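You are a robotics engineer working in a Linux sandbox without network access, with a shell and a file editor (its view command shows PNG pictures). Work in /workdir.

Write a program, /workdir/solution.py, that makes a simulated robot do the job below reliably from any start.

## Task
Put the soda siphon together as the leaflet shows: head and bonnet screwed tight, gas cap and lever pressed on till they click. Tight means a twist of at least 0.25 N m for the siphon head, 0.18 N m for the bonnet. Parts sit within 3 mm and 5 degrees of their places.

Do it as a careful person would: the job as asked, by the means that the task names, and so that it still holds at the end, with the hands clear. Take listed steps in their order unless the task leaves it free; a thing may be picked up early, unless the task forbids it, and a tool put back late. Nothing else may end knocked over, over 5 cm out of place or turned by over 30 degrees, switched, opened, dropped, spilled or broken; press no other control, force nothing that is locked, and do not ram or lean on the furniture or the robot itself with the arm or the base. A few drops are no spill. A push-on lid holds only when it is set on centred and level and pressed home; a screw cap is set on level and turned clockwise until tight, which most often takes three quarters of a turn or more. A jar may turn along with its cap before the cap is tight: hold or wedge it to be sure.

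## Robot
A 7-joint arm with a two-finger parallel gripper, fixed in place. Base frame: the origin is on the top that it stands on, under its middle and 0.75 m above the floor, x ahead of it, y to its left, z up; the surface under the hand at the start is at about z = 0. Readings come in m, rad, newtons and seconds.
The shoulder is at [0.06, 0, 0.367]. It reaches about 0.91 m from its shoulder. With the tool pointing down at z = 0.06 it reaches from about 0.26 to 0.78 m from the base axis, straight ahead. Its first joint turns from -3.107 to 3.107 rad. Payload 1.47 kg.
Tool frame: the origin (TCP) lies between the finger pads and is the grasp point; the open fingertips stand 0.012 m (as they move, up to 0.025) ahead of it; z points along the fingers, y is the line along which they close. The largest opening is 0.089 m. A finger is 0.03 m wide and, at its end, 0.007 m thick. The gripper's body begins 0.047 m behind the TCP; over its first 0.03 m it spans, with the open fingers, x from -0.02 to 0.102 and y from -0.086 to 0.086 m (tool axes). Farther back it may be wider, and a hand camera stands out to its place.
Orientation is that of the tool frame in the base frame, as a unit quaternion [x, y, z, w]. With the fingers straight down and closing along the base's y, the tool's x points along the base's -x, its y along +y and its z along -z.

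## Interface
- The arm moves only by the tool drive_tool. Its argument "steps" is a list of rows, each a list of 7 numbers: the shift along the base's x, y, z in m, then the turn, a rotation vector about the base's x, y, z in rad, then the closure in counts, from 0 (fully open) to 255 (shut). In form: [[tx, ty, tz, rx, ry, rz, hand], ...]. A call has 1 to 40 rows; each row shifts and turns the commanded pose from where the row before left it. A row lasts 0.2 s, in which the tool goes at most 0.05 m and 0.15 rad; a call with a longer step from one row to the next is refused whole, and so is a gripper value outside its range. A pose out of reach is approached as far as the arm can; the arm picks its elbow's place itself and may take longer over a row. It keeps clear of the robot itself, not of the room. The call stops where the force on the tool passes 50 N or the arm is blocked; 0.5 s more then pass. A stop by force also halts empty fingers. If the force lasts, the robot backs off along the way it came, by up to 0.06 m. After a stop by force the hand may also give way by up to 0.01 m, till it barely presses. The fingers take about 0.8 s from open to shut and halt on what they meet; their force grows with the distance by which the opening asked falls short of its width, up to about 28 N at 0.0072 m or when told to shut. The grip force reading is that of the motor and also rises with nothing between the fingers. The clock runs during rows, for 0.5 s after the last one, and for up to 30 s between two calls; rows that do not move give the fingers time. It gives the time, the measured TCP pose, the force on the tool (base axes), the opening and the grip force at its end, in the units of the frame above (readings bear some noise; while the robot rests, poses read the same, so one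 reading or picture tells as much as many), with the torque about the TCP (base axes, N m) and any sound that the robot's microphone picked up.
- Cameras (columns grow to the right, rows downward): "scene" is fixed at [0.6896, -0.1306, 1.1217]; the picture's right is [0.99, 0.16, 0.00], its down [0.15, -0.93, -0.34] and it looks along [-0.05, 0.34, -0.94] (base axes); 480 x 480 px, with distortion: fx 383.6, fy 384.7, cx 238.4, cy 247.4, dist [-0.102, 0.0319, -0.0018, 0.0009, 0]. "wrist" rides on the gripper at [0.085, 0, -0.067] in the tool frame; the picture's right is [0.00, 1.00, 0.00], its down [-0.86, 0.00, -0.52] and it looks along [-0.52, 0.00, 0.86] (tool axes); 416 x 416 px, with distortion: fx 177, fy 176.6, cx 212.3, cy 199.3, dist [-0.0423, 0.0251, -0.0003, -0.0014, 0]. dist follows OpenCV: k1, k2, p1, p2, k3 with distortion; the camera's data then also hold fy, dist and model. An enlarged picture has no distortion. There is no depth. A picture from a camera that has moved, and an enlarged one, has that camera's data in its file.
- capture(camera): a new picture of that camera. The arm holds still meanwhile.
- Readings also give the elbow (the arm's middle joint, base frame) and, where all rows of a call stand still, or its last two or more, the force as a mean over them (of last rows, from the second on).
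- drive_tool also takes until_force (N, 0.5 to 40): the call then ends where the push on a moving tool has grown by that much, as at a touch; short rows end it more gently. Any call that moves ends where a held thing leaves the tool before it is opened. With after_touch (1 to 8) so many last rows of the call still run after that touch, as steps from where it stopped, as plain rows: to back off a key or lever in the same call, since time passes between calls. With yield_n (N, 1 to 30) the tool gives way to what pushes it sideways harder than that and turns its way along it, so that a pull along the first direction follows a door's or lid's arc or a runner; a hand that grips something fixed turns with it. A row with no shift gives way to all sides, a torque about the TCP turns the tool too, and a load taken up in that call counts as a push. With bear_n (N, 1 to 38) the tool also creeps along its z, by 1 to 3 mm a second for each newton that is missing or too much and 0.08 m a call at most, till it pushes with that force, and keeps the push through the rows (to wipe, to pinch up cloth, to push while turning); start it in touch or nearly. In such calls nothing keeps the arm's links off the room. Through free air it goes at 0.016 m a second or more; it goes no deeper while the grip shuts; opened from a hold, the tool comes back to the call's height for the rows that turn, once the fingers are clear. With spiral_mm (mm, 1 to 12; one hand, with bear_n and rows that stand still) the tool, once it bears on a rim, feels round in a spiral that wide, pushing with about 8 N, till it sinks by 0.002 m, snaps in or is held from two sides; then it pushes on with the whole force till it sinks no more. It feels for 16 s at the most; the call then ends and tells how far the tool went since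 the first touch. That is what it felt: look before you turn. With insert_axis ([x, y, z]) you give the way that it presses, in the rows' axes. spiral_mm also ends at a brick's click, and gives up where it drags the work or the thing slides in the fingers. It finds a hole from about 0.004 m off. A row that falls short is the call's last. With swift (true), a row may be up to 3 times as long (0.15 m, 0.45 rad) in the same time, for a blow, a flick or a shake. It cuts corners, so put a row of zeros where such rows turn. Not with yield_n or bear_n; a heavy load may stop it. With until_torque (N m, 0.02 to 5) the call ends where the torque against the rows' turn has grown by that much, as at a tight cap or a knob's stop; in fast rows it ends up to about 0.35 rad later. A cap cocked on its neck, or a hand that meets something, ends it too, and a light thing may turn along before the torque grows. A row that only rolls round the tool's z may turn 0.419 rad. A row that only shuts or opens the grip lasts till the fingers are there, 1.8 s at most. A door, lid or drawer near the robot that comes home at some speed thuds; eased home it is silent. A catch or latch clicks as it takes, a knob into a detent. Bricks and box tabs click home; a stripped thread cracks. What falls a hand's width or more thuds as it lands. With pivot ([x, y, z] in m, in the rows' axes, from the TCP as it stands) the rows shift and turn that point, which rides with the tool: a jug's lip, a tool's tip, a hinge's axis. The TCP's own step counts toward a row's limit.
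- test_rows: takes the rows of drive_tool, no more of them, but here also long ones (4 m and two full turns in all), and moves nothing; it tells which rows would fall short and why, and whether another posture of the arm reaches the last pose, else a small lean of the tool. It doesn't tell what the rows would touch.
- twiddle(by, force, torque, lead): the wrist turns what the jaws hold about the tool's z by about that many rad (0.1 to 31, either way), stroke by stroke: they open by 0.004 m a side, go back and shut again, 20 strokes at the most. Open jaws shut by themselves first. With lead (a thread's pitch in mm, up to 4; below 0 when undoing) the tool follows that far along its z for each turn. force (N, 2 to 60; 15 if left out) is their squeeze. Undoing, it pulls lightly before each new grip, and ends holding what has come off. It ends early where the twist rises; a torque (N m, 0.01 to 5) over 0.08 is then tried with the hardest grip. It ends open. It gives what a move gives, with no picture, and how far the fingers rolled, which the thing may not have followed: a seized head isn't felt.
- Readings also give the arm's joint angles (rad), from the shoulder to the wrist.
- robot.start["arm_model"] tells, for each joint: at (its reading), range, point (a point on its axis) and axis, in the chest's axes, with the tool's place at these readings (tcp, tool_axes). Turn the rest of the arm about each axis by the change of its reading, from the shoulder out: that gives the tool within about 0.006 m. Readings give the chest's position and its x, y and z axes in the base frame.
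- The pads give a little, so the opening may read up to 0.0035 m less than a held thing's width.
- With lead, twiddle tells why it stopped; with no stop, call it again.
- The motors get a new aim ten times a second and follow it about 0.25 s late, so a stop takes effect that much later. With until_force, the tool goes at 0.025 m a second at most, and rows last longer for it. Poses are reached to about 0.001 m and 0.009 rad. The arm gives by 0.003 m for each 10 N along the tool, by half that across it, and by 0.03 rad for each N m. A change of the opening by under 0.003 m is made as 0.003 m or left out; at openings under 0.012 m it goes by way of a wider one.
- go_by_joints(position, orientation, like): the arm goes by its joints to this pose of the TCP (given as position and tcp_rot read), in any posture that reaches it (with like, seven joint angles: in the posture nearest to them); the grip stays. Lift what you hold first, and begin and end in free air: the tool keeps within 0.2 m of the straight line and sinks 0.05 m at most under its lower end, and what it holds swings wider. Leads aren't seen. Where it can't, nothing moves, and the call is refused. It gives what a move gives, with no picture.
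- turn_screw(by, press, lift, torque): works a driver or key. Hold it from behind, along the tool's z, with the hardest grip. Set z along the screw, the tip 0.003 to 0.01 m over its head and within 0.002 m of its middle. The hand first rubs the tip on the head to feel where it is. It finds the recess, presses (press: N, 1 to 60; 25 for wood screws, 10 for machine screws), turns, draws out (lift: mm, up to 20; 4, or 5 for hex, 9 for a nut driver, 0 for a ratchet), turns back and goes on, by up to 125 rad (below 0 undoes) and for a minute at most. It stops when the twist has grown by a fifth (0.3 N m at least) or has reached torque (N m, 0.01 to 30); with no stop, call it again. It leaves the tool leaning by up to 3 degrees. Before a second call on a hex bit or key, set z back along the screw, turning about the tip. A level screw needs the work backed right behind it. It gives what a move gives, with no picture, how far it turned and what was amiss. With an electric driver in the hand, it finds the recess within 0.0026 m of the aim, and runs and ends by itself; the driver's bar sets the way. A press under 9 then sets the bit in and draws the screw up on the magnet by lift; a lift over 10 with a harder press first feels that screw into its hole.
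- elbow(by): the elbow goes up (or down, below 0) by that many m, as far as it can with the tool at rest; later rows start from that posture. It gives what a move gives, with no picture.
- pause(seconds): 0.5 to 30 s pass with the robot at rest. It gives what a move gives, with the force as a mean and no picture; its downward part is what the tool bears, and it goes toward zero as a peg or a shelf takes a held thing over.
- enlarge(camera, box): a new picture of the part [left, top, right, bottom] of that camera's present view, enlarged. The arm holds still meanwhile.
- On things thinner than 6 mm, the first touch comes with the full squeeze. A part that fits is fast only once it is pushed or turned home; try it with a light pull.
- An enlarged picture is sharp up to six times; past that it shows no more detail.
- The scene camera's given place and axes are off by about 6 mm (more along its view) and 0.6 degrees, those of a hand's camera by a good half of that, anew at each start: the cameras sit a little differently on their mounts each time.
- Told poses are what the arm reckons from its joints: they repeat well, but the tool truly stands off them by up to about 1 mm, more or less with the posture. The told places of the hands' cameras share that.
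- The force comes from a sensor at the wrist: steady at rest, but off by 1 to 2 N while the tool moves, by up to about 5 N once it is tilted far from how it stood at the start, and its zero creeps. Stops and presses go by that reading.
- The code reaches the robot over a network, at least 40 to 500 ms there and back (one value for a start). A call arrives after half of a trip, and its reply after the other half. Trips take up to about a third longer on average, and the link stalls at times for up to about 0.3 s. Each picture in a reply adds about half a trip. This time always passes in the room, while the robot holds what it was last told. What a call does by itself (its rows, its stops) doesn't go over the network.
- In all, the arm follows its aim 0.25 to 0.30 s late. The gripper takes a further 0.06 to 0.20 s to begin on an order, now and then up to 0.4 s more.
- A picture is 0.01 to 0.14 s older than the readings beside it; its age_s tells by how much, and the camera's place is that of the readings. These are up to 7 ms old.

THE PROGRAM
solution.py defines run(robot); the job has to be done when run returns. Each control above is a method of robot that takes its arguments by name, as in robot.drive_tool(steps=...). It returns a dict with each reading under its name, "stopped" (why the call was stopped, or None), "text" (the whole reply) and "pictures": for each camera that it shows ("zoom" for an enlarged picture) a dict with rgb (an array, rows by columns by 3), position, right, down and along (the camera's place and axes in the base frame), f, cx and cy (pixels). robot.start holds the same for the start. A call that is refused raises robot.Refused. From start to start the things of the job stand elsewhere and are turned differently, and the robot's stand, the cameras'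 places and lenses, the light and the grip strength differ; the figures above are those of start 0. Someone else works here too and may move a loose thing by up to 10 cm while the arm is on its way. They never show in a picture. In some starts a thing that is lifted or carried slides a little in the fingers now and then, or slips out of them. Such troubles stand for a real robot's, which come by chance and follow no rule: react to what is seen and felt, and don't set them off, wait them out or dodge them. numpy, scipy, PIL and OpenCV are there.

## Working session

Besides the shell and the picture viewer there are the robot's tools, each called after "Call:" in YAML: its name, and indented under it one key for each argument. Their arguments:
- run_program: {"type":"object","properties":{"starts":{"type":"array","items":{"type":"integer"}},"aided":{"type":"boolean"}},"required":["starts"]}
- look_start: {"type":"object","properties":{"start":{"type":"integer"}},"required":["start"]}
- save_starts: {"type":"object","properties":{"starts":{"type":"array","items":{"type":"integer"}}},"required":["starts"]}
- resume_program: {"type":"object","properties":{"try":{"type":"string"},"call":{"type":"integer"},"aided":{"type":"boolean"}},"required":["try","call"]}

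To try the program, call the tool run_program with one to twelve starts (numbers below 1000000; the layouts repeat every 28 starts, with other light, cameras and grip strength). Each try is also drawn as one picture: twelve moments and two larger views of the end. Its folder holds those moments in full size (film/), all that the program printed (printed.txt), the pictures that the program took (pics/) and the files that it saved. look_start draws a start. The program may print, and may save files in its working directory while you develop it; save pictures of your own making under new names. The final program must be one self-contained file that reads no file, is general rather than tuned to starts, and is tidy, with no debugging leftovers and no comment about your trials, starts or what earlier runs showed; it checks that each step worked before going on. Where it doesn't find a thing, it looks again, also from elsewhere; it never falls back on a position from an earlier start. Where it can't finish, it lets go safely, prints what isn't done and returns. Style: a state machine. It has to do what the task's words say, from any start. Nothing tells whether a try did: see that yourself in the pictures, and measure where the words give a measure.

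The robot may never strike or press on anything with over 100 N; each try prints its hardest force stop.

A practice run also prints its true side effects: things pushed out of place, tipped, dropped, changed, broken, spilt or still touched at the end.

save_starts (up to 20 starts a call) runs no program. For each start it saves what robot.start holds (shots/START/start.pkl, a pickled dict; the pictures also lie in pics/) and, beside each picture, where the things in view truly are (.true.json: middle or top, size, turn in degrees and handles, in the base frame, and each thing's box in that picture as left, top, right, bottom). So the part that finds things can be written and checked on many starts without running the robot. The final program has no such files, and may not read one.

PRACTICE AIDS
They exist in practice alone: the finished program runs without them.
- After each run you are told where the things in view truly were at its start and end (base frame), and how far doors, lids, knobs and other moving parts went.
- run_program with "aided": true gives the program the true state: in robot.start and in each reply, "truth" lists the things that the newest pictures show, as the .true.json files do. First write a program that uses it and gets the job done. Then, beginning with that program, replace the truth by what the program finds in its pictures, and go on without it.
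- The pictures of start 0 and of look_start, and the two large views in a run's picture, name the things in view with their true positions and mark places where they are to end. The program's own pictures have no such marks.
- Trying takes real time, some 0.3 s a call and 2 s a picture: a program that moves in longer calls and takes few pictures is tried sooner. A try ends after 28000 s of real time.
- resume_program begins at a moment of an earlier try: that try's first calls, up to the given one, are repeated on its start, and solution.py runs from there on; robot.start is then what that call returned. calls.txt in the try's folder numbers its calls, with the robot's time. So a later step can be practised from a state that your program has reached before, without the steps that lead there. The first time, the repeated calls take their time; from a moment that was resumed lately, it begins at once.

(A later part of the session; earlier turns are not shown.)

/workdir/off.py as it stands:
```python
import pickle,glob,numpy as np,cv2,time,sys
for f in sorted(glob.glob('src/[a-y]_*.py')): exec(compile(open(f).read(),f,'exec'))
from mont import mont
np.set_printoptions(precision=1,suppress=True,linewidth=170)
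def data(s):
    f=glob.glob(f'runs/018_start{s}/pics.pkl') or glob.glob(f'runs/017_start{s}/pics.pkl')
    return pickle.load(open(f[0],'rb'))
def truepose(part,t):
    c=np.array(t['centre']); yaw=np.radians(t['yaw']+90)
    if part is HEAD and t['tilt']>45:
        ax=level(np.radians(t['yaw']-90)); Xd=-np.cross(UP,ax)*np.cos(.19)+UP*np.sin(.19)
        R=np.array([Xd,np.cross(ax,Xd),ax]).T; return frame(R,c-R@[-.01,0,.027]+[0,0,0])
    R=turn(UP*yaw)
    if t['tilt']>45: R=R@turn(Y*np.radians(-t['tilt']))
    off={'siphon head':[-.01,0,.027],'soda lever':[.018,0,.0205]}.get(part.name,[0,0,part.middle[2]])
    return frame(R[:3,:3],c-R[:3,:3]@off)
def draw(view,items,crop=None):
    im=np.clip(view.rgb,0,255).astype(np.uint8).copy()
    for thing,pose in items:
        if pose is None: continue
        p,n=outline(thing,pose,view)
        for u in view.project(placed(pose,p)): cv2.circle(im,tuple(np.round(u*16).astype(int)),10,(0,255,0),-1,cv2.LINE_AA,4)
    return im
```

```bash
cd /workdir && cat src/d_arm.py; cat t63.py; cat t64.py; ps aux | grep python | head
```

```text
# ----------------------------------------------------------------------------- the arm

WIDEST = 0.0888
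HEADROOM = 0.025        # kept under the hand and its load on the way
ELBOW_ROOM = 0.15       # kept between the tool and the wall on the way
DUCK = 0.012            # over a grip, at which the fingers go in under the shelf
STIFFNESS = 1600        # of the arm and the siphon together when pressing down, in N/m
TWIST_LIMIT = 2.85      # how far the last joint is turned either way


def fingertip(opening):
    """How far the fingertips stand ahead of the tool's origin."""
    return np.interp(opening, (0, 0.02, 0.03, 0.05, 0.07, WIDEST),
                     (0.0246, 0.0256, 0.0252, 0.0232, 0.0189, 0.0126))


@lru_cache(maxsize=None)
class Hand:
    """The room that the hand takes, in the tool frame, between two openings in millimetres."""

    def __init__(self, narrow, wide):
        short, long = np.sort(fingertip(np.array([narrow, wide]) * MM)) / MM
        near, far = narrow / 2, wide / 2
        fingers = [box(xs, side * np.array(ys), zs) for side in (1, -1) for xs, ys, zs in (
            ((-16, 16), (near, far + 7.5), (short - 39, long)),
            ((-8.5, 8.5), (near, far + 13), (short - 39, long - 8)),
            ((-14, 14), (near, far + 16), (short - 52, long - 39)))]
        links = [box((-14, 14), side * np.array([min(near, 12), outer]), zs) for side in (1, -1)
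                 for outer, zs in ((far + 28, (short - 62, long - 50)),
                                   (min(far + 51, 87), (short - 85, long - 62)))]
        body = [*links,
                box((-25, 25), (-52, 52), (-80, -47)), box((-32, 32), (-52, 52), (-120, -80)),
                box((-38, 38), (-52, 52), (-190, -120)), box((-56, -32), (-30, 30), (-120, -82)),
                box((32, 85), (-14, 14), (-125, -92)), box((75, 110), (-22, 22), (-100, -66))]
        self.boxes = np.array(fingers + body).reshape(-1, 8, 3)
        self.fingers = np.concatenate([skin(piece, 3 * MM) for piece in fingers])
        self.body = np.concatenate([skin(piece, 0.012) for piece in body])
        self.whole = np.concatenate([self.fingers[::4], self.body])
        self.tips = np.concatenate([piece[1] for piece in fingers])
        self.knobs = np.concatenate([piece[1] for piece in body])

    def contains(self, points):
        low, high = self.boxes.min(axis=1) - MM, self.boxes.max(axis=1) + MM
        return ((points[:, None] > low) & (points[:, None] < high)).all(axis=2).any()


def opened_from(width):
    """The room that the hand takes between this opening and its widest."""
    return Hand(round(width / MM), round(WIDEST / MM))


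class Space:
    """Tells whether the hand and the arm stay clear of a set of obstacles."""

    def __init__(self, prisms, wall=NO_WALL):
        shelf, walls = prisms_of([SHELF], np.eye(4)), prisms_of(WALL.pieces, wall)
        self.wall, self.way = wall, Relief(prisms + shelf, 15 * MM)
        self.tight = Relief(prisms + walls, 1.5 * MM)
        self.roomy, self.body = (Relief(prisms + shelf + walls, margin * MM) for margin in (5, 8))

    def admits(self, tool, hand):
        """Whether the hand can come down to the pose, straight or ducking in under the shelf."""
        def fits(pose):
            return (self.tight.clearance(placed(pose, hand.fingers)) > 1.2 * MM
                    and self.body.clearance(placed(pose, hand.body)) > 6 * MM)

        return (fits(tool) and from_shelf(placed(raised(tool, DUCK), hand.fingers)) > 5 * MM
                and fits(entry := drawn_back(tool, hand.fingers))
                and not overhung(placed(entry, hand.fingers)))

    def from_wall(self, points):
        return placed(inverse(self.wall), points)[..., 0].min()

    def passes(self, tool, points):
        return (self.way.clearance(placed(tool, points)) > HEADROOM - 5 * MM
                and self.from_wall(tool[:3, 3]) > ELBOW_ROOM - 0.02)

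    def hover(self, tool, points):
        """The lowest pose above `tool`, and off the wall, from which it is safe to travel."""
        short = max(0, ELBOW_ROOM - self.from_wall(tool[:3, 3]))
        stretch = [shift(self.wall[:3, 0] * off) @ tool
                   for off in (*np.arange(0, short, 0.02), short)]
        headroom = min(self.way.clearance(placed(pose, points)) for pose in stretch)
        return raised(stretch[-1], max(0, HEADROOM + 2 * MM - headroom))


class Chain:
    """The arm's kinematics."""
    NIMBLE = np.array([1, 1, 0.15, 1, 1, 1, 1])     # sparing the third joint keeps the elbow up
    UNDERSIDE = np.array([level(around) * np.cos(down) - UP * np.sin(down)
                          for around, down in product(np.arange(12) * np.pi / 6, (0, 0.6, 1.2))])

    def __init__(self, start):
        model, chest = start["arm_model"], np.array(start["chest position"])
        self.rest, self.limits = np.array(model["at"]), np.array(model["range"]) + (0.08, -0.08)
        self.points = np.array(model["point"]) + chest
        self.axes = np.array(model["axis"]) / np.linalg.norm(model["axis"], axis=1)[:, None]
        self.tool = frame(Rotation.from_matrix(np.transpose(model["tool_axes"])).as_matrix(),
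                          model["tcp"] + chest)
        self.shoulder = self.points[1]
        self.barred = []    # tool poses to which the arm did not get

    def forward(self, joints):
        """The tool's pose, and a point on each joint's axis and its direction."""
        rotations = Rotation.from_rotvec(self.axes * (joints - self.rest)[:, None]).as_matrix()
        link, points, axes = np.eye(4), np.empty((7, 3)), np.empty((7, 3))
        for i, (rotation, point) in enumerate(zip(rotations, self.points)):
            points[i], axes[i] = placed(link, point), link[:3, :3] @ self.axes[i]
            link = link @ frame(rotation, point - rotation @ point)
        return link @ self.tool, points, axes

    def solve(self, tool, joints=None):
        """Joint angles that reach the pose, or None."""
        if joints is None:
            azimuth = heading(placed(tool, -0.25 * UP) - self.shoulder)
            twist = wrapped(azimuth + np.pi / 2 - heading(-tool[:3, 1]))
            joints = np.array([azimuth, 0.2, 0, 1.6, 0, 1.0, twist])
        for _ in range(40):
            nimble = self.NIMBLE * (joints == np.clip(joints, *self.limits.T))
            joints = np.clip(joints, *self.limits.T)
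            pose, points, axes = self.forward(joints)
            miss = np.r_[tool[:3, 3] - pose[:3, 3], 0.3 * turn_between(pose, tool)]
            if np.linalg.norm(miss) < 0.2 * MM:
                return joints
            slope = np.r_[np.cross(axes, pose[:3, 3] - points).T, 0.3 * axes.T] * nimble
            step = nimble * (slope.T @ np.linalg.solve(slope @ slope.T + 1e-4 * np.eye(6), miss))
            joints = joints + step * min(1, 0.4 / np.abs(step).max())
        return None

    def clear(self, joints, space):
        """Whether the wrist and the forearm keep off the obstacles."""
        tool, points, axes = self.forward(joints)
        balls = [(placed(tool, -0.235 * UP), 0.045), (points[4], 0.068),
                 *((points[4] - axes[4] * back, 0.045) for back in np.arange(0.06, 0.3, 0.05))]
        skins = np.concatenate([centre + radius * self.UNDERSIDE for centre, radius in balls])
        return space.way.clearance(skins) > 0.015 and space.from_wall(skins) > 0.02

    def descends(self, top, tool, space):
        """Whether the tool can go straight down without a folded elbow or a flip of the wrist."""
        if any(np.abs(tool - other).max() < 0.1 for other in self.barred):
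            return False
        joints, drop = None, top[2, 3] - tool[2, 3]
        for height in np.linspace(drop, 0, int(drop / 0.06) + 2):
            before, joints = joints, self.solve(raised(tool, height), joints)
            if (joints is None or joints[3] > 3.01 or abs(joints[6]) > TWIST_LIMIT
                    or not self.clear(joints, space)
                    or before is not None and abs(joints[4] - before[4]) > 0.35
                    or abs(joints[5]) < 0.1 and abs(np.sin(joints[4])) > 0.4):
                return False
        return True

    def strain(self, tools):
        """Roughly how far the arm has to stretch for each pose; 1 is its full length."""
        wrists = tools[..., :3, 3] - 0.247 * tools[..., :3, 2] - self.shoulder
        along = (wrists * tools[..., :3, 2]).sum(axis=-1)
        across = np.sqrt(np.maximum((wrists ** 2).sum(axis=-1) - along ** 2, 0))
        return np.hypot(along, across - 0.076) / 0.645


class Arm:
    """Moves the robot and takes its pictures."""

    def __init__(self, robot):
        self.robot, self.state = robot, robot.start
        self.chain, self.eye = Chain(robot.start), Eye()
        self.lens = robot.start["pictures"]["wrist"]
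        axes = np.array([self.lens["right"], self.lens["down"], self.lens["along"]]).T
        self.mount = inverse(self.pose) @ frame(axes, self.lens["position"])
        self.asked, self.unloaded = WIDEST, np.zeros(3)
        self.news = ""      # sounds and reasons for stops since the last grip

    @property
    def pose(self):
        return frame(Rotation.from_quat(self.state["tcp_rot"]).as_matrix(), self.state["position"])

    @property
    def joints(self):
        return np.array(self.state["joint angles"])

    @property
    def force(self):
        """The force on the tool since it was last tared."""
        return self.state["contact_force"] - self.unloaded

    @property
    def opening(self):
        return self.state["opening"]

    def bulk(self, load=()):
        """Points on the hand as it is now, and on its load, in the tool frame."""
        opening = round(self.opening / MM)
        return np.concatenate([Hand(opening, opening).whole, np.reshape(load, (-1, 3))])

    def note(self, reply):
        self.state = reply
        self.news += f" {reply.get('heard')} {reply['stopped']}"
        return reply["stopped"]

    def drive(self, rows, **options):
        """Runs rows of shifts and turns; tells why they were stopped, if they were."""
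        closure = float(np.clip(255 * (1 - self.asked / WIDEST), 0, 255))
        steps = [[*map(float, row), closure] for row in rows]
        for start in range(0, len(steps), 40):
            if self.note(self.robot.drive_tool(steps=steps[start:start + 40], **options)):
                break
        return self.state["stopped"]

    def glide(self, goal, pace=0.04, **options):
        """A straight move, `pace` to a row; tells why it was stopped, if it was."""
        way = np.r_[goal[:3, 3] - self.pose[:3, 3], turn_between(self.pose, goal)]
        count = int(max(np.linalg.norm(way[:3]) / pace, np.linalg.norm(way[3:]) / 0.14)) + 1
        stopped = self.drive([way / count] * count, **options)
        left = np.linalg.norm((goal - self.pose)[:3, 3])
        if "out of reach" in self.state["text"] and left > 5 * MM:
            self.chain.barred.append(goal)
            raise Setback("the arm falls short")
        return stopped

    def go(self, goal, pace=0.04, **options):
        """A straight move that must not meet anything."""
        if self.glide(goal, pace, **options):
            raise Setback(f"a move was cut short ({self.state['stopped']})")

    def roll(self, angle, pace, **options):
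        """Turns clockwise, seen from above."""
        count = int(abs(angle) / pace) + 1
        return self.drive([(0, 0, 0, 0, 0, -angle / count)] * count, **options)

    def settle(self, goal, point=np.zeros(3), within=0.75 * MM):
        """Corrects until a point of the tool frame is where the goal pose puts it."""
        for _ in range(5):
            miss = placed(goal, point) - placed(self.pose, point)
            if np.hypot(*miss[:2]) < within and abs(miss[2]) < 0.8 * MM:
                return
            self.drive([(*np.clip(0.7 * miss, -0.01, 0.01), 0, 0, 0)])

    def tare(self):
        self.drive(np.zeros((2, 6)))
        self.unloaded = np.array(self.state["contact_force"])

    def bear(self, push, slant):
        """One short step toward pressing down with `push`, the force leaning by `slant`.

        The arm spreads outward as it presses, which the step makes up for.
        """
        force, outward = self.force, level(heading(self.pose[:3, 3] - self.chain.shoulder))
        rise = np.clip((force[2] - push) / STIFFNESS, -2 * MM, 5 * MM)
        aside = (0.15 * MM * (force - slant * force[2]) + 0.075 * rise * outward)[:2]
        self.drive([(*aside / 2, rise / 2, 0, 0, 0)] * 2 + [np.zeros(6)] * 2)

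    def jaws(self, opening):
        if opening != self.asked:
            self.asked = opening
            self.drive([np.zeros(6)])

    def grip(self, opening):
        """Shuts the fingers and waits until they have come to rest."""
        self.jaws(opening)
        for _ in range(5):
            before = self.opening
            if not self.drive(np.zeros((2, 6))) and abs(self.opening - before) < 0.3 * MM:
                break
        self.news = ""

    def cross(self, goal):
        """Goes sideways until the tool is over the goal."""
        if flat_distance(self.pose[:3, 3], goal[:3, 3]) > 5 * MM:
            self.go(at_height(goal, self.pose[2, 3]), 0.01, until_force=5)

    def come_over(self, tool, load=()):
        """Goes to straight above a pose, ducking in if that is under the shelf."""
        if overhung(placed(tool, self.bulk(load))):
            entry = drawn_back(tool, self.bulk(load))
            self.cross(entry)
            self.go(raised(entry, DUCK), 0.005, until_force=5)
        self.cross(tool)

    def come_out(self, load=()):
        """Backs out from under the shelf, if it is there."""
        if overhung(placed(self.pose, self.bulk(load))):
            self.go(raised(self.pose, DUCK), 0.005)
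            self.cross(drawn_back(self.pose, self.bulk(load)))

    def withdraw(self, space):
        """Rises straight out of the clutter, leaves the wall and opens wide."""
        self.come_out()
        above = space.hover(self.pose, opened_from(self.opening).whole)
        if self.glide(at_height(self.pose, above[2, 3])):
            self.go(at_height(self.pose, above[2, 3]))
        self.cross(above)
        self.jaws(WIDEST)

    def swing(self, start, end):
        """Goes by the joints, in stages too short for the robot to choose a way of its own."""
        slant = max(np.sin(lean(self.chain.forward(joints)[0])) for joints in (start, end))
        stages = int(np.abs((end - start) * (1, 1, 1, 1, 1, 1, slant)).max() / 0.6) + 1
        for joints in np.linspace(start, end, stages + 1)[1:]:
            pose = self.chain.forward(joints)[0]
            if self.note(self.robot.go_by_joints(
                    position=pose[:3, 3].tolist(), like=joints.tolist(),
                    orientation=Rotation.from_matrix(pose[:3, :3]).as_quat().tolist())):
                raise Setback(f"a move was cut short ({self.state['stopped']})")

    def travel(self, goal, space, load=()):
        """Goes up, across by the joints and down, no higher than the obstacles demand.

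        Where no height will do, the shoulder tips back halfway, which arches the path.
        """
        bulk = self.bulk(load)

        def passable(start, end):
            line = np.linspace(start, end, int(np.abs(end - start).max() / 0.07) + 2)
            return all(space.passes(self.chain.forward(joints)[0], bulk)
                       and self.chain.clear(joints, space) for joints in line)

        def levels(pose, seed):
            poses = [raised(space.hover(pose, bulk), lift) for lift in np.arange(0, 0.4, 0.04)]
            solved = [(pose, self.chain.solve(pose, seed)) for pose in poses]
            return [(pose, joints) for pose, joints in solved if joints is not None]

        ends = sorted(product(levels(self.pose, self.joints), levels(goal, None)),
                      key=lambda pair: pair[0][0][2, 3] + pair[1][0][2, 3])
        for arch, ((start, before), (end, after)) in product((0, 0.3, 0.6), ends):
            middle = (before + after) / 2 - arch * np.eye(7)[1]
            legs = [(before, middle), (middle, after)] if arch else [(before, after)]
            if all(passable(*leg) for leg in legs):
                if np.linalg.norm((start - self.pose)[:3, 3]) > 3 * MM:
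                    self.go(start)
                for leg in legs:
                    self.swing(*leg)
                if end[2, 3] > goal[2, 3] + 3 * MM:
                    self.go(goal)
                return
        raise Setback("there is no clear way for the arm")

    def picture(self, region):
        reply = self.robot.enlarge(camera="wrist", box=[int(edge) for edge in region])
        return View(reply["pictures"]["zoom"], self.eye)

    def close_up(self, point, radius):
        """An enlarged picture of the surroundings of a point."""
        lens, width = self.lens, self.lens["rgb"].shape[1]
        local = placed(inverse(self.pose @ self.mount), point)
        matrix = np.array([[lens["f"], 0, lens["cx"]], [0, lens["fy"], lens["cy"]], [0, 0, 1]])
        pixel = cv2.projectPoints(local[None], np.zeros(3), np.zeros(3), matrix,
                                  np.array(lens["dist"]))[0].ravel()
        half = int(np.clip(lens["f"] * radius / local[2], width / 12, width / 2))
        pixel = np.clip(pixel, half, width - half).astype(int)
        return self.picture([*(pixel - half), *(pixel + half)])

    def awkwardness(self, tool, point, space):
        """How poorly the camera would see a point with the hand open; over 1 if not at all."""
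        camera = tool @ self.mount
        local = placed(inverse(camera), point)
        distance = np.linalg.norm(local)
        sight = camera[:3, 3] + np.outer(np.arange(0.05, distance - 0.015, 0.004) / distance,
                                         point - camera[:3, 3])
        hidden = (space.roomy.clearance(sight) < 0
                  or opened_from(WIDEST).contains(placed(inverse(tool), sight)))
        return hidden + (1 - local[2] / distance) * 3.5

    def look_round(self, point, height, count, space, screens, shoot):
        """Pictures that `shoot` takes from evenly spaced sides of a point."""
        outward = (point - self.chain.shoulder) * (1, 1, 0)
        farthest = np.interp(height, (0.3, 0.42), (0.64, 0.58))
        position = (self.chain.shoulder * (1, 1, 0) + UP * height
                    + level(heading(outward)) * np.clip(np.linalg.norm(outward), 0.28, farthest))
        rounds = []
        for first_side in heading(outward) + np.arange(np.pi / 16, 2 * np.pi / count, np.pi / 8):
            sides = first_side + np.arange(count) * 2 * np.pi / count
            poses = [space.hover(looking(position, side), self.bulk()) for side in sides]
            stops = [(joints[6], pose) for pose in poses
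                     if (joints := self.chain.solve(pose)) is not None
                     and self.chain.clear(joints, space)]
            cost = 3 * (count - len(stops)) + sum(
                self.awkwardness(pose, point, screens) + 3 * pose[2, 3] + 0.01 * twist ** 2
                for twist, pose in stops)
            rounds.append((cost, sorted(stops, key=first, reverse=bool(self.joints[6] > 0))))
        views = []
        for _, pose in min(rounds, key=first)[1]:
            self.travel(pose, space)
            views += shoot()
        return views
# tables of all layouts from aided logs
from rv import *
done={}
for d in sorted(glob.glob('runs/0[2-5]*_start*/log.pkl'),reverse=True):
    name=d.split('/')[1]; lay=int(name.split('start')[1])%28
    if int(name[:3])<29 or lay in done or lay%2!=int(sys.argv[1]): continue
    try:
        r=Run(name); bore=np.array(re.findall(r'bore \[(.*?)\]',r.txt)[-1].split(),float)/1000
        a,b,p=next(r.spans('survey')); v=r.views(a,b)[:12]
    except Exception as e: print(name,repr(e)); continue
    tb=Table(v,bore); tb.search(PARTS,v)
    if len(tb.parts)<8: print(name,'missing'); continue
    done[lay]=1; st={k:x for k,x in r.start.items() if k!='pictures'}
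    d={k:x for k,x in tb.__dict__.items() if k not in('parts','fixtures','sightings','unsure')}
    pickle.dump((st,d,{p.name:q for p,q in tb.parts.items()},{p.name:q for p,q in tb.fixtures.items()}),open(f'v/tab{lay}.pkl','wb')); print(lay,name,flush=True)
from ru import *
r=Pics('059_start130'); print(r.bore*1000)
v=r.views(431,446); tb=Table(v,r.bore); todo=[SPRING,PIN,BONNET,CAP,LEVER]
def show():
    print({p.name:placed(q,p.middle)*1000 for p,q in tb.parts.items()},[p.name for p in tb.unsure])
    for s,p,q in sorted(tb.sightings,key=first,reverse=True):
        if p in(SPRING,BONNET) and s>.1: print('  ',p.name,round(s,2),placed(q,p.middle)*1000,round(np.degrees(lean(q))))
tb.search(todo,v); show()
for a,b in ((449,463),(467,481),(485,499),(502,517)):
    v=r.views(a,b); tb.map_room(v); tb.search(todo,v)
show()
agent    27268  0.0  0.0   4320  2624 ?        S    05:02   0:00 grep python
```

```bash
cd /workdir && (nohup python3 t63.py 1 > t63b.txt 2>&1 &) ; cat src/b_sight.py; cat t62.py; cat build.sh; cat ed.py
```

```text
# ----------------------------------------------------------------------------- sight

def ramp(value, low, high):
    return np.clip((value - low) / (high - low), 0, 1)


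def tint_of(rgb):
    """Log red/green and blue/green ratios, which shadows hardly change."""
    logs = np.log(rgb + 6)
    return logs[..., [0, 2]] - logs[..., [1]]


class Eye:
    """What is learnt about the hand camera: the table's tint in it and its mounting error."""

    def __init__(self):
        self.table_tint = None
        self.mount_error = np.zeros(6)

    def learn_tint(self, views):
        tints = np.concatenate([tint_of(view.rgb[::4, ::4]).reshape(-1, 2) for view in views])
        wooden = (tints[:, 1] < -0.18) & (tints[:, 0] < -tints[:, 1])
        self.table_tint = np.median(tints[wooden] if wooden.any() else tints, axis=0)


class View:
    """One undistorted picture of the hand camera."""

    def __init__(self, picture, eye):
        self.rgb = cv2.GaussianBlur(picture["rgb"].astype(np.float32), (0, 0), 0.8)
        axes = np.array([picture["right"], picture["down"], picture["along"]]).T
        self.told = frame(Rotation.from_matrix(axes).as_matrix(), picture["position"])
        self.focal, self.centre = picture["f"], np.array([picture["cx"], picture["cy"]])
        self.width, self.eye, self.classes = self.rgb.shape[1], eye, None

    @property
    def pose(self):
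        return self.told @ shift(self.eye.mount_error[:3]) @ turn(self.eye.mount_error[3:])

    def pixels(self, local):
        return local[..., :2] / np.maximum(local[..., 2:], MM) * self.focal + self.centre

    def project(self, points):
        return self.pixels(placed(inverse(self.pose), points))

    def shows(self, pixels, border=0):
        return ((pixels >= border) & (pixels <= self.width - 1 - border)).all(axis=-1)

    def colour(self, names):
        """How well each pixel matches any of the named colours, from 0 to 1."""
        if self.classes is None:
            tint = tint_of(self.rgb) - self.eye.table_tint
            warm, rosy = tint @ (0.49, -0.87), tint @ (0.87, 0.49)
            red, blue = ramp(rosy, 0.26, 0.40), ramp(warm, -0.45, -0.60)
            brown = ramp(rosy, 0.03, 0.08) * (1 - red)
            brass = ramp(rosy, -0.04, -0.12) * ramp(warm, 0.08, 0.25)
            grey = ramp(warm, -0.05, -0.17) * (1 - blue) * ramp(rosy, 0.10, 0.05)
            table = ramp(np.abs(rosy), 0.08, 0.05) * ramp(warm, -0.12, -0.06)
            shade = self.rgb.mean(axis=2)
            classes = dict(red=red, blue=blue, brown=brown, brass=brass, grey=grey, table=table,
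                           black=ramp(shade / np.median(shade), 0.55, 0.35))
            self.classes = {name: (255 * share).astype(np.uint8) for name, share in classes.items()}
        return np.minimum(sum(self.classes[name] / np.float32(255) for name in names), 1)


def sample(image, pixels):
    pixels = pixels.astype(np.float32)
    return cv2.remap(image, pixels[..., 0], pixels[..., 1], cv2.INTER_LINEAR,
                     borderMode=cv2.BORDER_REPLICATE)


def mosaic(views, colours, points):
    """A colour's strength at a grid of points in each view; NaN where a view misses them."""
    layers = []
    for view in views:
        pixels = view.project(points)
        layers.append(np.where(view.shows(pixels), sample(view.colour(colours), pixels), np.nan))
    return np.array(layers)


def mean_seen(layers):
    return np.nansum(layers, axis=0) / np.maximum(np.isfinite(layers).sum(axis=0), 1)


def ground_grid(centre, reach, step, height):
    offsets = np.arange(-reach, reach + step / 2, step)
    xs, ys = np.meshgrid(centre[0] + offsets, centre[1] + offsets, indexing="ij")
    return np.dstack([xs, ys, np.full_like(xs, height)])


def ring_mean(image, inner, outer):
    """Mean over a ring round every cell; the radii are in cells."""
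    offsets = np.arange(-int(outer) - 1, int(outer) + 2)
    radii = np.hypot(*np.meshgrid(offsets, offsets))
    kernel = ((radii >= inner) & (radii <= outer)).astype(float)
    return cv2.filter2D(image, -1, kernel / kernel.sum())


def peaks(score, points, least, apart):
    """Points at the score's local maxima, the best first."""
    cells = np.argwhere((score == maximum_filter(score, apart)) & (score > least))
    return [points[i, j] for i, j in sorted(cells, key=lambda cell: -score[tuple(cell)])]


def filled(polygons, size):
    mask = np.zeros((size, size), np.uint8)
    for polygon in polygons:
        corners = cv2.convexHull(np.round(polygon.reshape(-1, 2) * 16).astype(np.int32))
        cv2.fillConvexPoly(mask, corners, 1, shift=4)
    return mask


def template(mask, gap=0):
    """Filter that responds to a patch of this shape with nothing round it, beyond a blurred gap."""
    inner, outer = (cv2.dilate(mask, np.ones((2 * width + 1,) * 2, np.uint8))
                    for width in (gap, gap + 3))
    return mask / mask.sum() - (0.8 + 0.7 * gap) * (outer - inner) / (outer - inner).sum()


def distinct(options, count):
    """The best of (score, pose) options that are turned well apart from each other."""
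    chosen = []
    for score, pose in sorted(options, key=first, reverse=True):
        if all(np.linalg.norm(turn_between(pose, other)) > 0.6 for _, other in chosen):
            chosen.append((score, pose))
    return chosen[:count]


def outline(thing, pose, view):
    """Visible edge points of a thing, in its own frame, with their normals in the picture."""
    to_camera = inverse(view.pose) @ pose
    polygons = [view.pixels(placed(to_camera, piece.reshape(-1, 3))) for piece in thing.pieces]
    loops = []
    for piece, polygon in zip(thing.pieces, polygons):
        hull = cv2.convexHull(polygon.astype(np.float32), returnPoints=False).ravel()
        loops.append((piece.reshape(-1, 3)[hull], polygons))
    for height, radius in thing.rings:
        if inverse(to_camera)[2, 3] > height * MM:
            nearer = [polygon for piece, polygon in zip(thing.pieces, polygons)
                      if piece[..., 2].min() > (height - 0.1) * MM]
            loops.append((drum(height, height + 1, radius)[0], nearer))
    points, normals = [], []
    for loop, covering in loops:
        loop = np.vstack([loop, loop[:1]])
        pixels = view.pixels(placed(to_camera, loop))
        sides = np.diff(pixels, axis=0)
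        lengths = np.linalg.norm(sides, axis=1) + 1e-9
        ends = np.cumsum(lengths)
        marks = np.arange(0.5, ends[-1], np.clip(ends[-1] / 40, 2, 6))
        side = np.searchsorted(ends, marks)
        back = ((ends[side] - marks) / lengths[side])[:, None]
        normal = sides[side, ::-1] * (1, -1) / lengths[side, None]
        beside = pixels[side + 1] - sides[side] * back + 2.5 * normal
        keep = view.shows(beside, 4)
        columns, rows = np.round(beside[keep]).astype(int).T
        keep[keep] = filled(covering, view.width)[rows, columns] == 0
        points.append((loop[side + 1] * (1 - back) + loop[side] * back)[keep])
        normals.append(normal[keep])
    return np.concatenate(points), np.concatenate(normals)


def nearest_edges(view, pixels, normals, reach):
    """Offset along each normal to the clearest edge within reach, and that edge's contrast."""
    steps = np.arange(-np.ceil(reach) - 1.5, np.ceil(reach) + 1.6, 0.5)
    profile = sample(view.rgb, pixels[:, None] + normals[:, None] * steps[:, None])
    ahead, behind = profile[:, 4:], profile[:, :-4]
    shade = ahead.sum(axis=2, keepdims=True) + behind.sum(axis=2, keepdims=True) + 150
    change = (ahead - behind) * 6 / shade
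    tone = (ahead + behind + 50) * 3 / shade
    brightening = change.mean(axis=2, keepdims=True)
    contrast = np.sqrt(((change - tone * brightening) ** 2).sum(axis=2)
                       + 0.2 * brightening[..., 0] ** 2)
    steps = steps[2:-2]
    best = (contrast * np.exp(-0.5 * (steps / reach) ** 2))[:, 1:-1].argmax(axis=1) + 1
    before, peak, after = (contrast[np.arange(len(best)), best + i] for i in (-1, 0, 1))
    nudge = (after - before) / np.maximum(2 * (2 * peak - before - after), 1e-6)
    return steps[best] + 0.5 * np.clip(nudge, -1, 1), peak


def fit(thing, guess, views, doubt, reach=2 * MM, above=-1.0, axes=np.eye(3), centre=None):
    """Moves the thing's outline onto the edges in the views.

    `doubt` is the guess's uncertainty in three shifts along `axes` and three turns about
    `centre`; edges lower than `above` are taken as hidden. Returns the pose and the share of
    the outline that lies on edges.
    """
    centre = placed(guess, thing.middle) if centre is None else centre
    prior, change, pose, support = 1 / np.square(doubt), np.zeros(6), guess, 0.0
    for search in reach * np.array([1, 1, 0.7, 0.5, 0.3, 0.1, 0.1]):
        rows, misses, weights, matched = [], [], [], []
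        for view in views:
            points, normals = outline(thing, pose, view)
            points = placed(pose, points)
            points, normals = points[points[:, 2] > above], normals[points[:, 2] > above]
            if len(points) < 8:
                continue
            local = placed(inverse(view.pose), points)
            pixel_size = local[:, 2].mean() / view.focal
            noise = np.hypot(0.3 * MM, 0.6 * pixel_size)
            offsets, contrast = nearest_edges(view, view.pixels(local), normals,
                                              max(search, 2.5 * noise) / pixel_size)
            miss = offsets * pixel_size
            pull = np.c_[normals, -(normals * local[:, :2]).sum(axis=1) / local[:, 2]]
            pull = pull @ view.pose[:3, :3].T
            rows.append(np.c_[pull @ axes, np.cross(points - centre, pull) @ axes])
            misses.append(miss)
            trust = ramp(contrast, 0.015, 0.06) / (1 + (miss / max(search / 2, noise)) ** 2)
            weights.append(trust * 25 / len(points) / noise ** 2)
            matched.append(np.mean((np.abs(miss) < 1.5 * noise) * ramp(contrast, 0.015, 0.04)))
        if not rows:
            return guess, 0.0
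        rows, misses, weights = map(np.concatenate, (rows, misses, weights))
        change += np.linalg.solve(rows.T @ (rows * weights[:, None]) + np.diag(prior),
                                  rows.T @ (weights * misses) - prior * change)
        pose = shift(axes @ change[:3]) @ about(centre, turn(axes @ change[3:])) @ guess
        support = np.mean(matched)
    return pose, support


def guesses(thing, down, views, spot, radius):
    """Poses resting on one side near `spot`, by how well its colour fills their silhouettes."""
    cell = min(thing.size / 12, 3 * MM)
    shifts = ground_grid((0, 0), radius, cell, 0)
    yaws = [0] if thing.round and abs(down[2]) == 1 else np.arange(0, 6.28, thing.turn_step)
    poses = [thing.resting(down, yaw, spot) for yaw in yaws]
    half = int(1.5 * (thing.size + radius) / cell) + 6
    scores = np.zeros((len(poses), *shifts.shape[:2]))
    for view in views:
        camera = inverse(view.pose)
        scale = placed(camera, spot)[2] / view.focal / cell
        origin = view.project(spot) * scale - half
        colour = cv2.GaussianBlur(view.colour(thing.colours), (0, 0), 0.5 / scale)
        window = cv2.warpAffine(colour, np.c_[np.eye(2) * scale, -origin], (2 * half, 2 * half))
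        moves = (view.project(spot + shifts) - view.project(spot)) * scale
        for score, pose in zip(scores, poses):
            polygons = [view.pixels(placed(camera @ pose, piece)).reshape(-1, 2) * scale - origin
                        for piece in thing.pieces]
            corner = np.floor(np.concatenate(polygons).min(axis=0)) - 5
            size = int((np.concatenate(polygons) - corner).max()) + 6
            inside = filled([polygon - corner for polygon in polygons], size)
            match = cv2.filter2D(window, -1, template(inside, 1), anchor=(0, 0),
                                 borderType=cv2.BORDER_CONSTANT)
            score += sample(match, corner + moves) / len(views)
    found = [(score.max(), shift(shifts.reshape(-1, 3)[score.argmax()]) @ pose)
             for score, pose in zip(scores, poses)]
    return distinct(found, 2)


def mouth_shown(thing, pose, views):
    """Over 1 if the views that face the underside show the opening in it, under 1 if not."""
    cameras = [placed(inverse(pose), view.pose[:3, 3]) for view in views]
    facing = [view for view, camera in zip(views, cameras)
              if camera[2] < -0.25 * np.linalg.norm(camera)]
    if not thing.mouth or not facing:
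        return 1.0
    return 0.4 + 1.6 * fit(disc(thing.mouth), pose, facing, np.repeat([0.3 * MM, 1e-4], 3), MM)[1]


def trust(thing, doubted, upright, pose):
    """Weight of a pose; it falls with each of the doubted (thing, pose) pairs that it is like."""
    doubts = sum(other is thing and np.linalg.norm(placed(other_pose - pose, thing.middle)) < 0.015
                 and other_pose[:3, 2] @ pose[:3, 2] > 0.7 for other, other_pose in doubted)
    return 0.7 ** doubts * (upright if lean(pose) < 0.1 else 1)


def recognise(thing, views, spot, radius, belief, leaning=False):
    """A score from 0 to 1 and the pose of the thing near `spot`, on a surface of that height.

    It is taken to rest on one of its sides, or else to be `leaning` in any way. Rival poses
    are weighed by the function `belief`.
    """
    downs = [] if not views else thing.slants() if leaning else thing.rests
    options = [(likeness, guess, down) for down in downs
               for likeness, guess in guesses(thing, down, views, spot, radius) if likeness > 0.15]
    sightings = [(0.0, np.eye(4))]
    for likeness, guess, down in sorted(options, key=first, reverse=True)[:10]:
        tilt, lift = (0.2, 5) if leaning else (0.01 if abs(down[2]) == 1 else 0.06, 1)
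        pose, support = fit(thing, guess, views, (5 * MM, 5 * MM, lift * MM, tilt, tilt, 0.2),
                            reach=np.clip(thing.size / 8, 2 * MM, 6 * MM))
        score = mouth_shown(thing, pose, views) * np.sqrt(likeness) * support
        foot = thing.foot(pose)
        sightings.append((0.65 * score, raised(pose, max(0, -foot))) if leaning
                         else (score, raised(pose, spot[2] - foot)))
    return max(sightings, key=lambda seen: seen[0] * belief(seen[1]))


def calibrate(eye, views, spot):
    """Finds the bottle's bore in each view and, from how they agree, the camera's mounting.

    Returns the middle of the bore, or None if the views do not agree on one.
    """
    sightings = []
    for view in views:
        likeness, guess = guesses(BORE, -UP, [view], spot, 0.025)[0]
        if likeness > 0.4:
            pose, _ = fit(BORE, guess, [view], (3 * MM, 3 * MM, 1e-5, 1e-5, 1e-5, 1e-5), MM)
            sightings.append((view, view.project(pose[:3, 3])))
    if len(sightings) < 0.7 * len(views):
        return None

    def misses(unknowns):
        eye.mount_error = unknowns[:6] * np.repeat([2.5 * MM, 0.005], 3)
        bore = spot + unknowns[6:] * (0.02, 0.02, 0.5 * MM)
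        off = [(view.project(bore) - pixel) * np.linalg.norm(view.told[:3, 3] - bore) / view.focal
               for view, pixel in sightings]
        return np.r_[np.ravel(off) / (0.2 * MM), unknowns]

    solution = least_squares(misses, np.zeros(9), loss="soft_l1", f_scale=2).x
    agreed = np.median(np.abs(misses(solution)[:-9])) < 3
    return spot + solution[6:] * (0.02, 0.02, 0) if agreed else None
# carries to set-down spots: start, goal, highest point, time
import pickle,numpy as np,re,glob,sys
np.set_printoptions(precision=0,suppress=True,linewidth=170)
seen=set(); rows=[]
for d in sorted(sum((glob.glob(f'runs/{a}_start*') for a in sys.argv[1:]),[]),reverse=True):
    try: s,L=pickle.load(open(d+'/log.pkl','rb'))
    except Exception: continue
    txt=open(d+'/dev.txt').read(); lay=int(d.split('start')[1])%28
    st=[(int(a),b,c) for a,b,c in re.findall(r'^\[(\d+) t=\d+\] (\w+) (.*)$',txt,re.M)]
    for (a,state,part),(b,_,_) in zip(st,st[1:]):
        if state=='set_down' and (lay,part) not in seen and b-a>5:
            P=np.array([r['position'] for n,k,r in L[a-1:b-1] if n!='enlarge' and not isinstance(r,tuple)])*1000
            seen.add((lay,part)); end=P[1:][P[1:,2].argmin()] if len(P)>3 else P[-1]; end=P[-2]
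            rows.append((lay,part,d[5:],P[0][:2],end[:2],round(np.hypot(end[0]-60,end[1])),round(np.hypot(*(end-P[0])[:2])),round(P[:,2].max())))
for r in sorted(rows,key=lambda r:r[:2]): print(*r)
#!/bin/bash
# ./build.sh [dev [chaos]]
cd /workdir; if [ "$1" = dev ]; then cat src/[a-z]_*.py > solution.py; echo "_CHAOS = ${2:-0}" >> solution.py; else cat src/[a-y]_*.py > solution.py; fi
python3 -m py_compile solution.py && wc -l solution.py
A='src/a_base.py'; B='src/b_sight.py'; C='src/c_table.py'; D='src/d_arm.py'; E='src/e_plan.py'; F='src/f_job.py'; Z='src/z_dev.py'
def sub(f, a, b):
    s=open(f).read(); assert s.count(a)==1, (f,s.count(a),a); open(f,'w').write(s.replace(a,b))
def between(f, a, b, new):
    s=open(f).read(); i=s.index(a); j=s.index(b,i); open(f,'w').write(s[:i]+new+s[j:])
```

```bash
cd /workdir && cat t41.py; cat ru.py; cat t63a.txt t63b.txt; ls runs/059_start134; grep -n "left the tool\|stopped" runs/059_start134/calls.txt | head; cat runs/059_start134/printed.txt | head -20
```

```text
import pickle,glob,re,sys,numpy as np
np.set_printoptions(precision=0,suppress=True,linewidth=170)
n=0
for d in sorted(sum((glob.glob(f'runs/{a}_start*') for a in sys.argv[1:]),[])):
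    try: s,L=pickle.load(open(d+'/log.pkl','rb'))
    except Exception: continue
    txt=open(d+'/dev.txt').read(); n+=1
    st=[(int(a),b,c) for a,b,c in re.findall(r'^\[(\d+) t=\d+\] (\w+) (.*)$',txt,re.M)]
    if 'CHAOS' in txt: continue
    for i,(nm,k,r) in enumerate(L):
        if isinstance(r,tuple): continue
        if 'left the tool' in str(r.get('stopped')) or 'thud' in str(r.get('heard')):
            a,state,part=[x for x in st if x[0]<=i][-1]
            if state in('press','tamp','let_go') : continue
            m=re.findall(r'\[%d t=\d+\] %s.*\n(?:.*\n)*?.*?%s \[(.*?)\]'%(a,state,part),txt)
            tr=[t for _,_,rr in L[i:i+12] if not isinstance(rr,tuple) for t in rr.get('truth') or [] if t['name']==part]
            end=np.array(tr[-1]['centre'])*1000 if tr else None
            p=np.array(r['position'])*1000
            print(d[5:],i+1,nm[:5],state,part,'tool',p,'heard',r.get('heard'),'->',end,'' if end is None else round(np.hypot(*(end-p)[:2])))
print(n)
"""views of an unaided run, from its pictures"""
from off import *
import json
from PIL import Image
class Pics:
    def __init__(s,name):
        s.P=f'runs/{name}/pics'; s.ns=sorted(int(f.split('/')[-1].split('_')[0]) for f in glob.glob(s.P+'/*_zoom.json'))
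        s.eye=Eye(); s.eye.learn_tint([s.view(n) for n in s.ns[:2]])
        spot=bottle_spots([s.view(n) for n in s.ns[:2]])[0]
        s.bore=calibrate(s.eye,[s.view(n) for n in s.ns[2:6]+s.ns[18:22]],spot)
    def view(s,n): return View(dict(json.load(open(f'{s.P}/{n:03d}_zoom.json')),rgb=np.array(Image.open(f'{s.P}/{n:03d}_zoom.png').convert('RGB'))),s.eye)
    def views(s,a,b): return [s.view(n) for n in s.ns if a<=n<=b]
12 057_start96
4 057_start88
24 057_start80
calls.txt
film
film.png
pics
printed.txt
solution.py
siphon head, SET_DOWN: a move was cut short (stopped in row 4: the held thing left the tool; the commanded pose is now the measured one)
siphon head, PLAN: there is no way to take it
siphon head, PLAN: there is no way to take it
siphon head, SURVEY: it found no way there; nothing moved
siphon head, PLAN: there is no way to take it
siphon head, PLAN: there is no way to take it
siphon head, SURVEY: it found no way there; nothing moved
siphon head, LOCATE: it is not where it was seen
siphon head, PLAN: there is no way to take it
siphon head, SURVEY: it found no way there; nothing moved
siphon head, PLAN: there is no way to take it
siphon head, LOCATE: it is not where it was seen
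siphon head, LOCATE: it is not where it was seen
siphon head, LOCATE: it is not where it was seen
siphon head, SURVEY: it found no way there; nothing moved
siphon head, LOCATE: it is not where it was seen
siphon head, LOCATE: it is not where it was seen
siphon head, PLAN: there is no way to take it
siphon head, LOCATE: it is not where it was seen
siphon head, LOCATE: it is not where it was seen
```

```bash
cd /workdir && python3 t41.py 03* 04* 05* 2>&1 | tail -80; sed -n 1,12p runs/059_start134/calls.txt | cut -c1-200
```

```text
034_start53 101 drive place neck seal tool [311. 171.  37.] heard None -> [310. 171.   4.] 1
034_start53 175 drive set_down siphon head tool [697. 399.  91.] heard None -> [689. 390.  19.] 12
034_start53 238 go_by set_down siphon head tool [513.  77. 107.] heard None -> [309. -64.  20.] 248
034_start53 278 go_by set_down siphon head tool [275. 480. 318.] heard thud -> [302. 227.  20.] 254
034_start55 126 drive pick neck seal tool [332. 285.  27.] heard None -> [450. 296. 197.] 119
034_start57 447 go_by place soda lever tool [ 260. -378.  175.] heard thud -> [ 163. -437.   17.] 113
034_start58 142 go_by place neck seal tool [401. 135. 264.] heard None -> [420. 243.   4.] 110
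034_start58 143 drive recover neck seal tool [400. 136. 263.] heard thud -> [420. 243.   4.] 109
034_start59 98 drive place neck seal tool [500. 179.  38.] heard None -> [500. 179.   4.] 0
034_start59 131 drive pick neck seal tool [500. 179.  27.] heard None -> [450. 295. 178.] 127
034_start60 163 drive pick neck seal tool [ 452. -198.   28.] heard None -> [ 351. -295.  178.] 140
034_start61 196 drive set_down siphon head tool [650. 312. 109.] heard None -> [602. 327.  27.] 51
034_start61 362 go_by place valve pin tool [634.  92. 144.] heard None -> [622.  57.  21.] 37
036_start76 346 drive place bonnet tool [528. 301. 181.] heard thud -> [259. 352.  16.] 274
036_start76 454 go_by set_down bonnet tool [440.  74. 101.] heard None -> [445. -59.  18.] 133
036_start76 519 go_by set_down bonnet tool [402. 196.  74.] heard None -> [362. 193.  16.] 40
036_start81 142 drive set_down siphon head tool [698. 400.  68.] heard None -> [687. 384.  20.] 19
036_start81 411 go_by place gas cap tool [504. 295. 291.] heard thud -> [627. 159.   8.] 183
036_start81 444 go_by place gas cap tool [608. 203. 131.] heard None -> [546. 140.   8.] 88
036_start81 485 drive set_down gas cap tool [579.  28.  57.] heard None -> [662. -12.   8.] 92
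037_start80 205 drive place neck seal tool [328. 121.  42.] heard None -> [329. 121.   4.] 1
037_start80 242 drive place neck seal tool [328. 120.  48.] heard None -> [329. 120.   4.] 1
037_start83 129 drive pick neck seal tool [333. 285.  27.] heard None -> [450. 296. 196.] 118
037_start84 99 go_by place riser tube tool [440. 317. 401.] heard thud, thud -> [520. 400.   9.] 116
037_start84 194 drive pick neck seal tool [579. 116.  27.] heard None -> [601. 294. 194.] 179
037_start84 548 go_by place soda lever tool [514.  90. 109.] heard None -> [442. 162.  17.] 102
037_start84 617 go_by set_down soda lever tool [561.  87. 115.] heard None -> [562.  84.  20.] 3
037_start85 153 go_by set_down siphon head tool [583. -77. 292.] heard thud -> [360.  91.  17.] 279
037_start85 521 go_by place gas cap tool [ 471. -132.  169.] heard thud -> [395. -32.   8.] 126
037_start86 102 drive pick neck seal tool [457. 278.  27.] heard None -> [386. 110. 178.] 182
037_start88 102 drive place neck seal tool [ 462. -286.   37.] heard None -> [ 464. -287.    4.] 2
037_start88 135 drive place neck seal tool [ 463. -287.   41.] heard None -> [ 463. -287.    4.] 0
037_start88 167 drive pick neck seal tool [ 463. -287.   27.] heard None -> [ 350. -296.  178.] 113
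038_start89 401 go_by place gas cap tool [547.  66. 209.] heard thud -> [358. -87.   9.] 243
038_start89 442 go_by set_down gas cap tool [464.  18.  92.] heard None -> [355.  40.   8.] 111
038_start89 540 drive place soda lever tool [ 596. -103.   67.] heard None -> [597. -88.  20.] 15
038_start92 71 go_by place riser tube tool [445. 170. 409.] heard thud -> [370. 272.   9.] 126
038_start92 72 drive recover riser tube tool [445. 171. 412.] heard thud -> [370. 272.   9.] 126
039_start100 258 go_by place valve spring tool [357. 214. 168.] heard thud -> [409. 322.   6.] 120
039_start100 562 drive set_down valve spring tool [358. 439.  53.] heard thud -> [337. 421.   6.] 28
039_start100 786 drive pick valve spring tool [329. 416.  35.] heard None -> [338. 421.   6.] 10
039_start100 940 drive set_down valve spring tool [559. -28.  53.] heard None -> [618.  -9.   6.] 62
039_start53 106 go_by place neck seal tool [451. 295. 282.] heard thud -> [370. 690.   4.] 403
039_start53 166 drive pick neck seal tool [370. 688.  32.] heard None -> [581. 102.   4.] 623
039_start59 102 drive pick neck seal tool [500. 178.  27.] heard None -> [500. 179.   4.] 1
039_start59 103 drive place neck seal tool [499. 178.  54.] heard None -> [500. 179.   4.] 1
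039_start80 254 drive pick neck seal tool [330. 120.  28.] heard None -> [501. 245. 178.] 212
039_start88 104 drive pick neck seal tool [ 463. -288.   27.] heard None -> [ 350. -296.  195.] 114
039_start98 105 drive pick neck seal tool [ 405. -142.   27.] heard None -> [ 451. -295.  178.] 160
043_start100 478 drive pick gas cap tool [694.  52.  38.] heard None -> [695.  51.   8.] 2
043_start102 100 drive pick neck seal tool [182. -38.  31.] heard None -> [320. 395.  10.] 455
043_start103 106 drive place riser tube tool [600. 246. 277.] heard None -> [600. 245. 104.] 1
043_start103 198 drive place siphon head tool [235. 399. 224.] heard thud -> [380. 468.  20.] 161
043_start103 264 go_by place siphon head tool [542.  44. 107.] heard None -> [498.  13.  27.] 54
043_start103 300 go_by place siphon head tool [525.  30.  78.] heard None -> [524.  19.  27.] 12
043_start105 471 go_by place soda lever tool [344. 457. 198.] heard thud -> [485. 488.  17.] 145
043_start105 543 go_by set_down soda lever tool [502.  75.  65.] heard None -> [437.  60.  15.] 67
043_start105 579 go_by set_down soda lever tool [498.  76.  65.] heard None -> [472.  79.  15.] 27
043_start53 104 drive pick neck seal tool [311. 170.  28.] heard None -> [450. 295. 178.] 187
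043_start53 177 go_by place siphon head tool [231. 531.  63.] heard None -> [230. 522.  27.] 9
043_start59 100 drive pick neck seal tool [500. 178.  28.] heard None -> [450. 296. 189.] 128
043_start80 203 drive pick neck seal tool [329. 121.  27.] heard None -> [501. 245. 196.] 212
049_start106 497 go_by set_down soda lever tool [ 340. -125.   56.] heard None -> [ 316. -142.   20.] 29
049_start113 229 drive recover neck seal tool [ 450. -296.  242.] heard thud -> [ 370. -264.    7.] 86
049_start26 78 go_by place riser tube tool [319. 407. 377.] heard thud, thud -> [404. 381.  29.] 89
052_start100 106 drive pick neck seal tool [460. 377.  30.] heard None -> [462. 380.   4.] 3
055_start111 75 go_by set_down soda lever tool [731. 161.  70.] heard None -> [790. 161.  16.] 59
055_start111 211 drive place riser tube tool [449. 295. 283.] heard thud -> [449. 295. 104.] 0
056_start113 232 go_by set_down neck seal tool [ 574. -126.   79.] heard None -> [ 571. -140.    4.] 15
056_start113 289 go_by place neck seal tool [ 448. -295.  282.] heard None -> [ 447. -294.  186.] 2
056_start52 177 drive place riser tube tool [501. 244. 285.] heard None -> [500. 245. 104.] 1
056_start89 72 go_by set_down soda lever tool [442. -42. 186.] heard thud -> [365.  89.  22.] 152
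056_start89 166 drive set_down soda lever tool [467. 400.  63.] heard None -> [457. 339.  17.] 62
057_start102 239 drive set_down siphon head tool [ 661. -386.  339.] heard thud -> [ 682. -365.   27.] 30
057_start102 343 drive place siphon head tool [553. 221.  63.] heard None -> [550. 221.  27.] 3
057_start102 502 go_by set_down valve spring tool [484. 260.  98.] heard None -> [508. 285.   6.] 34
057_start111 218 go_by place siphon head tool [198. 408. 237.] heard thud -> [136. 364.  30.] 76
057_start53 115 drive place neck seal tool [452. 294. 212.] heard None -> [450. 295. 178.] 2
057_start96 364 go_by place valve pin tool [520. -62. 191.] heard thud -> [558. -73.  13.] 40
117
1 1.4 s go_by_joints
2 2.6 s go_by_joints
3 2.7 s enlarge
4 7.0 s go_by_joints
5 11.0 s go_by_joints
6 11.1 s enlarge
7 12.7 s go_by_joints
8 14.8 s go_by_joints
9 16.3 s go_by_joints
10 16.4 s enlarge
11 20.0 s go_by_joints
12 20.1 s enlarge
```

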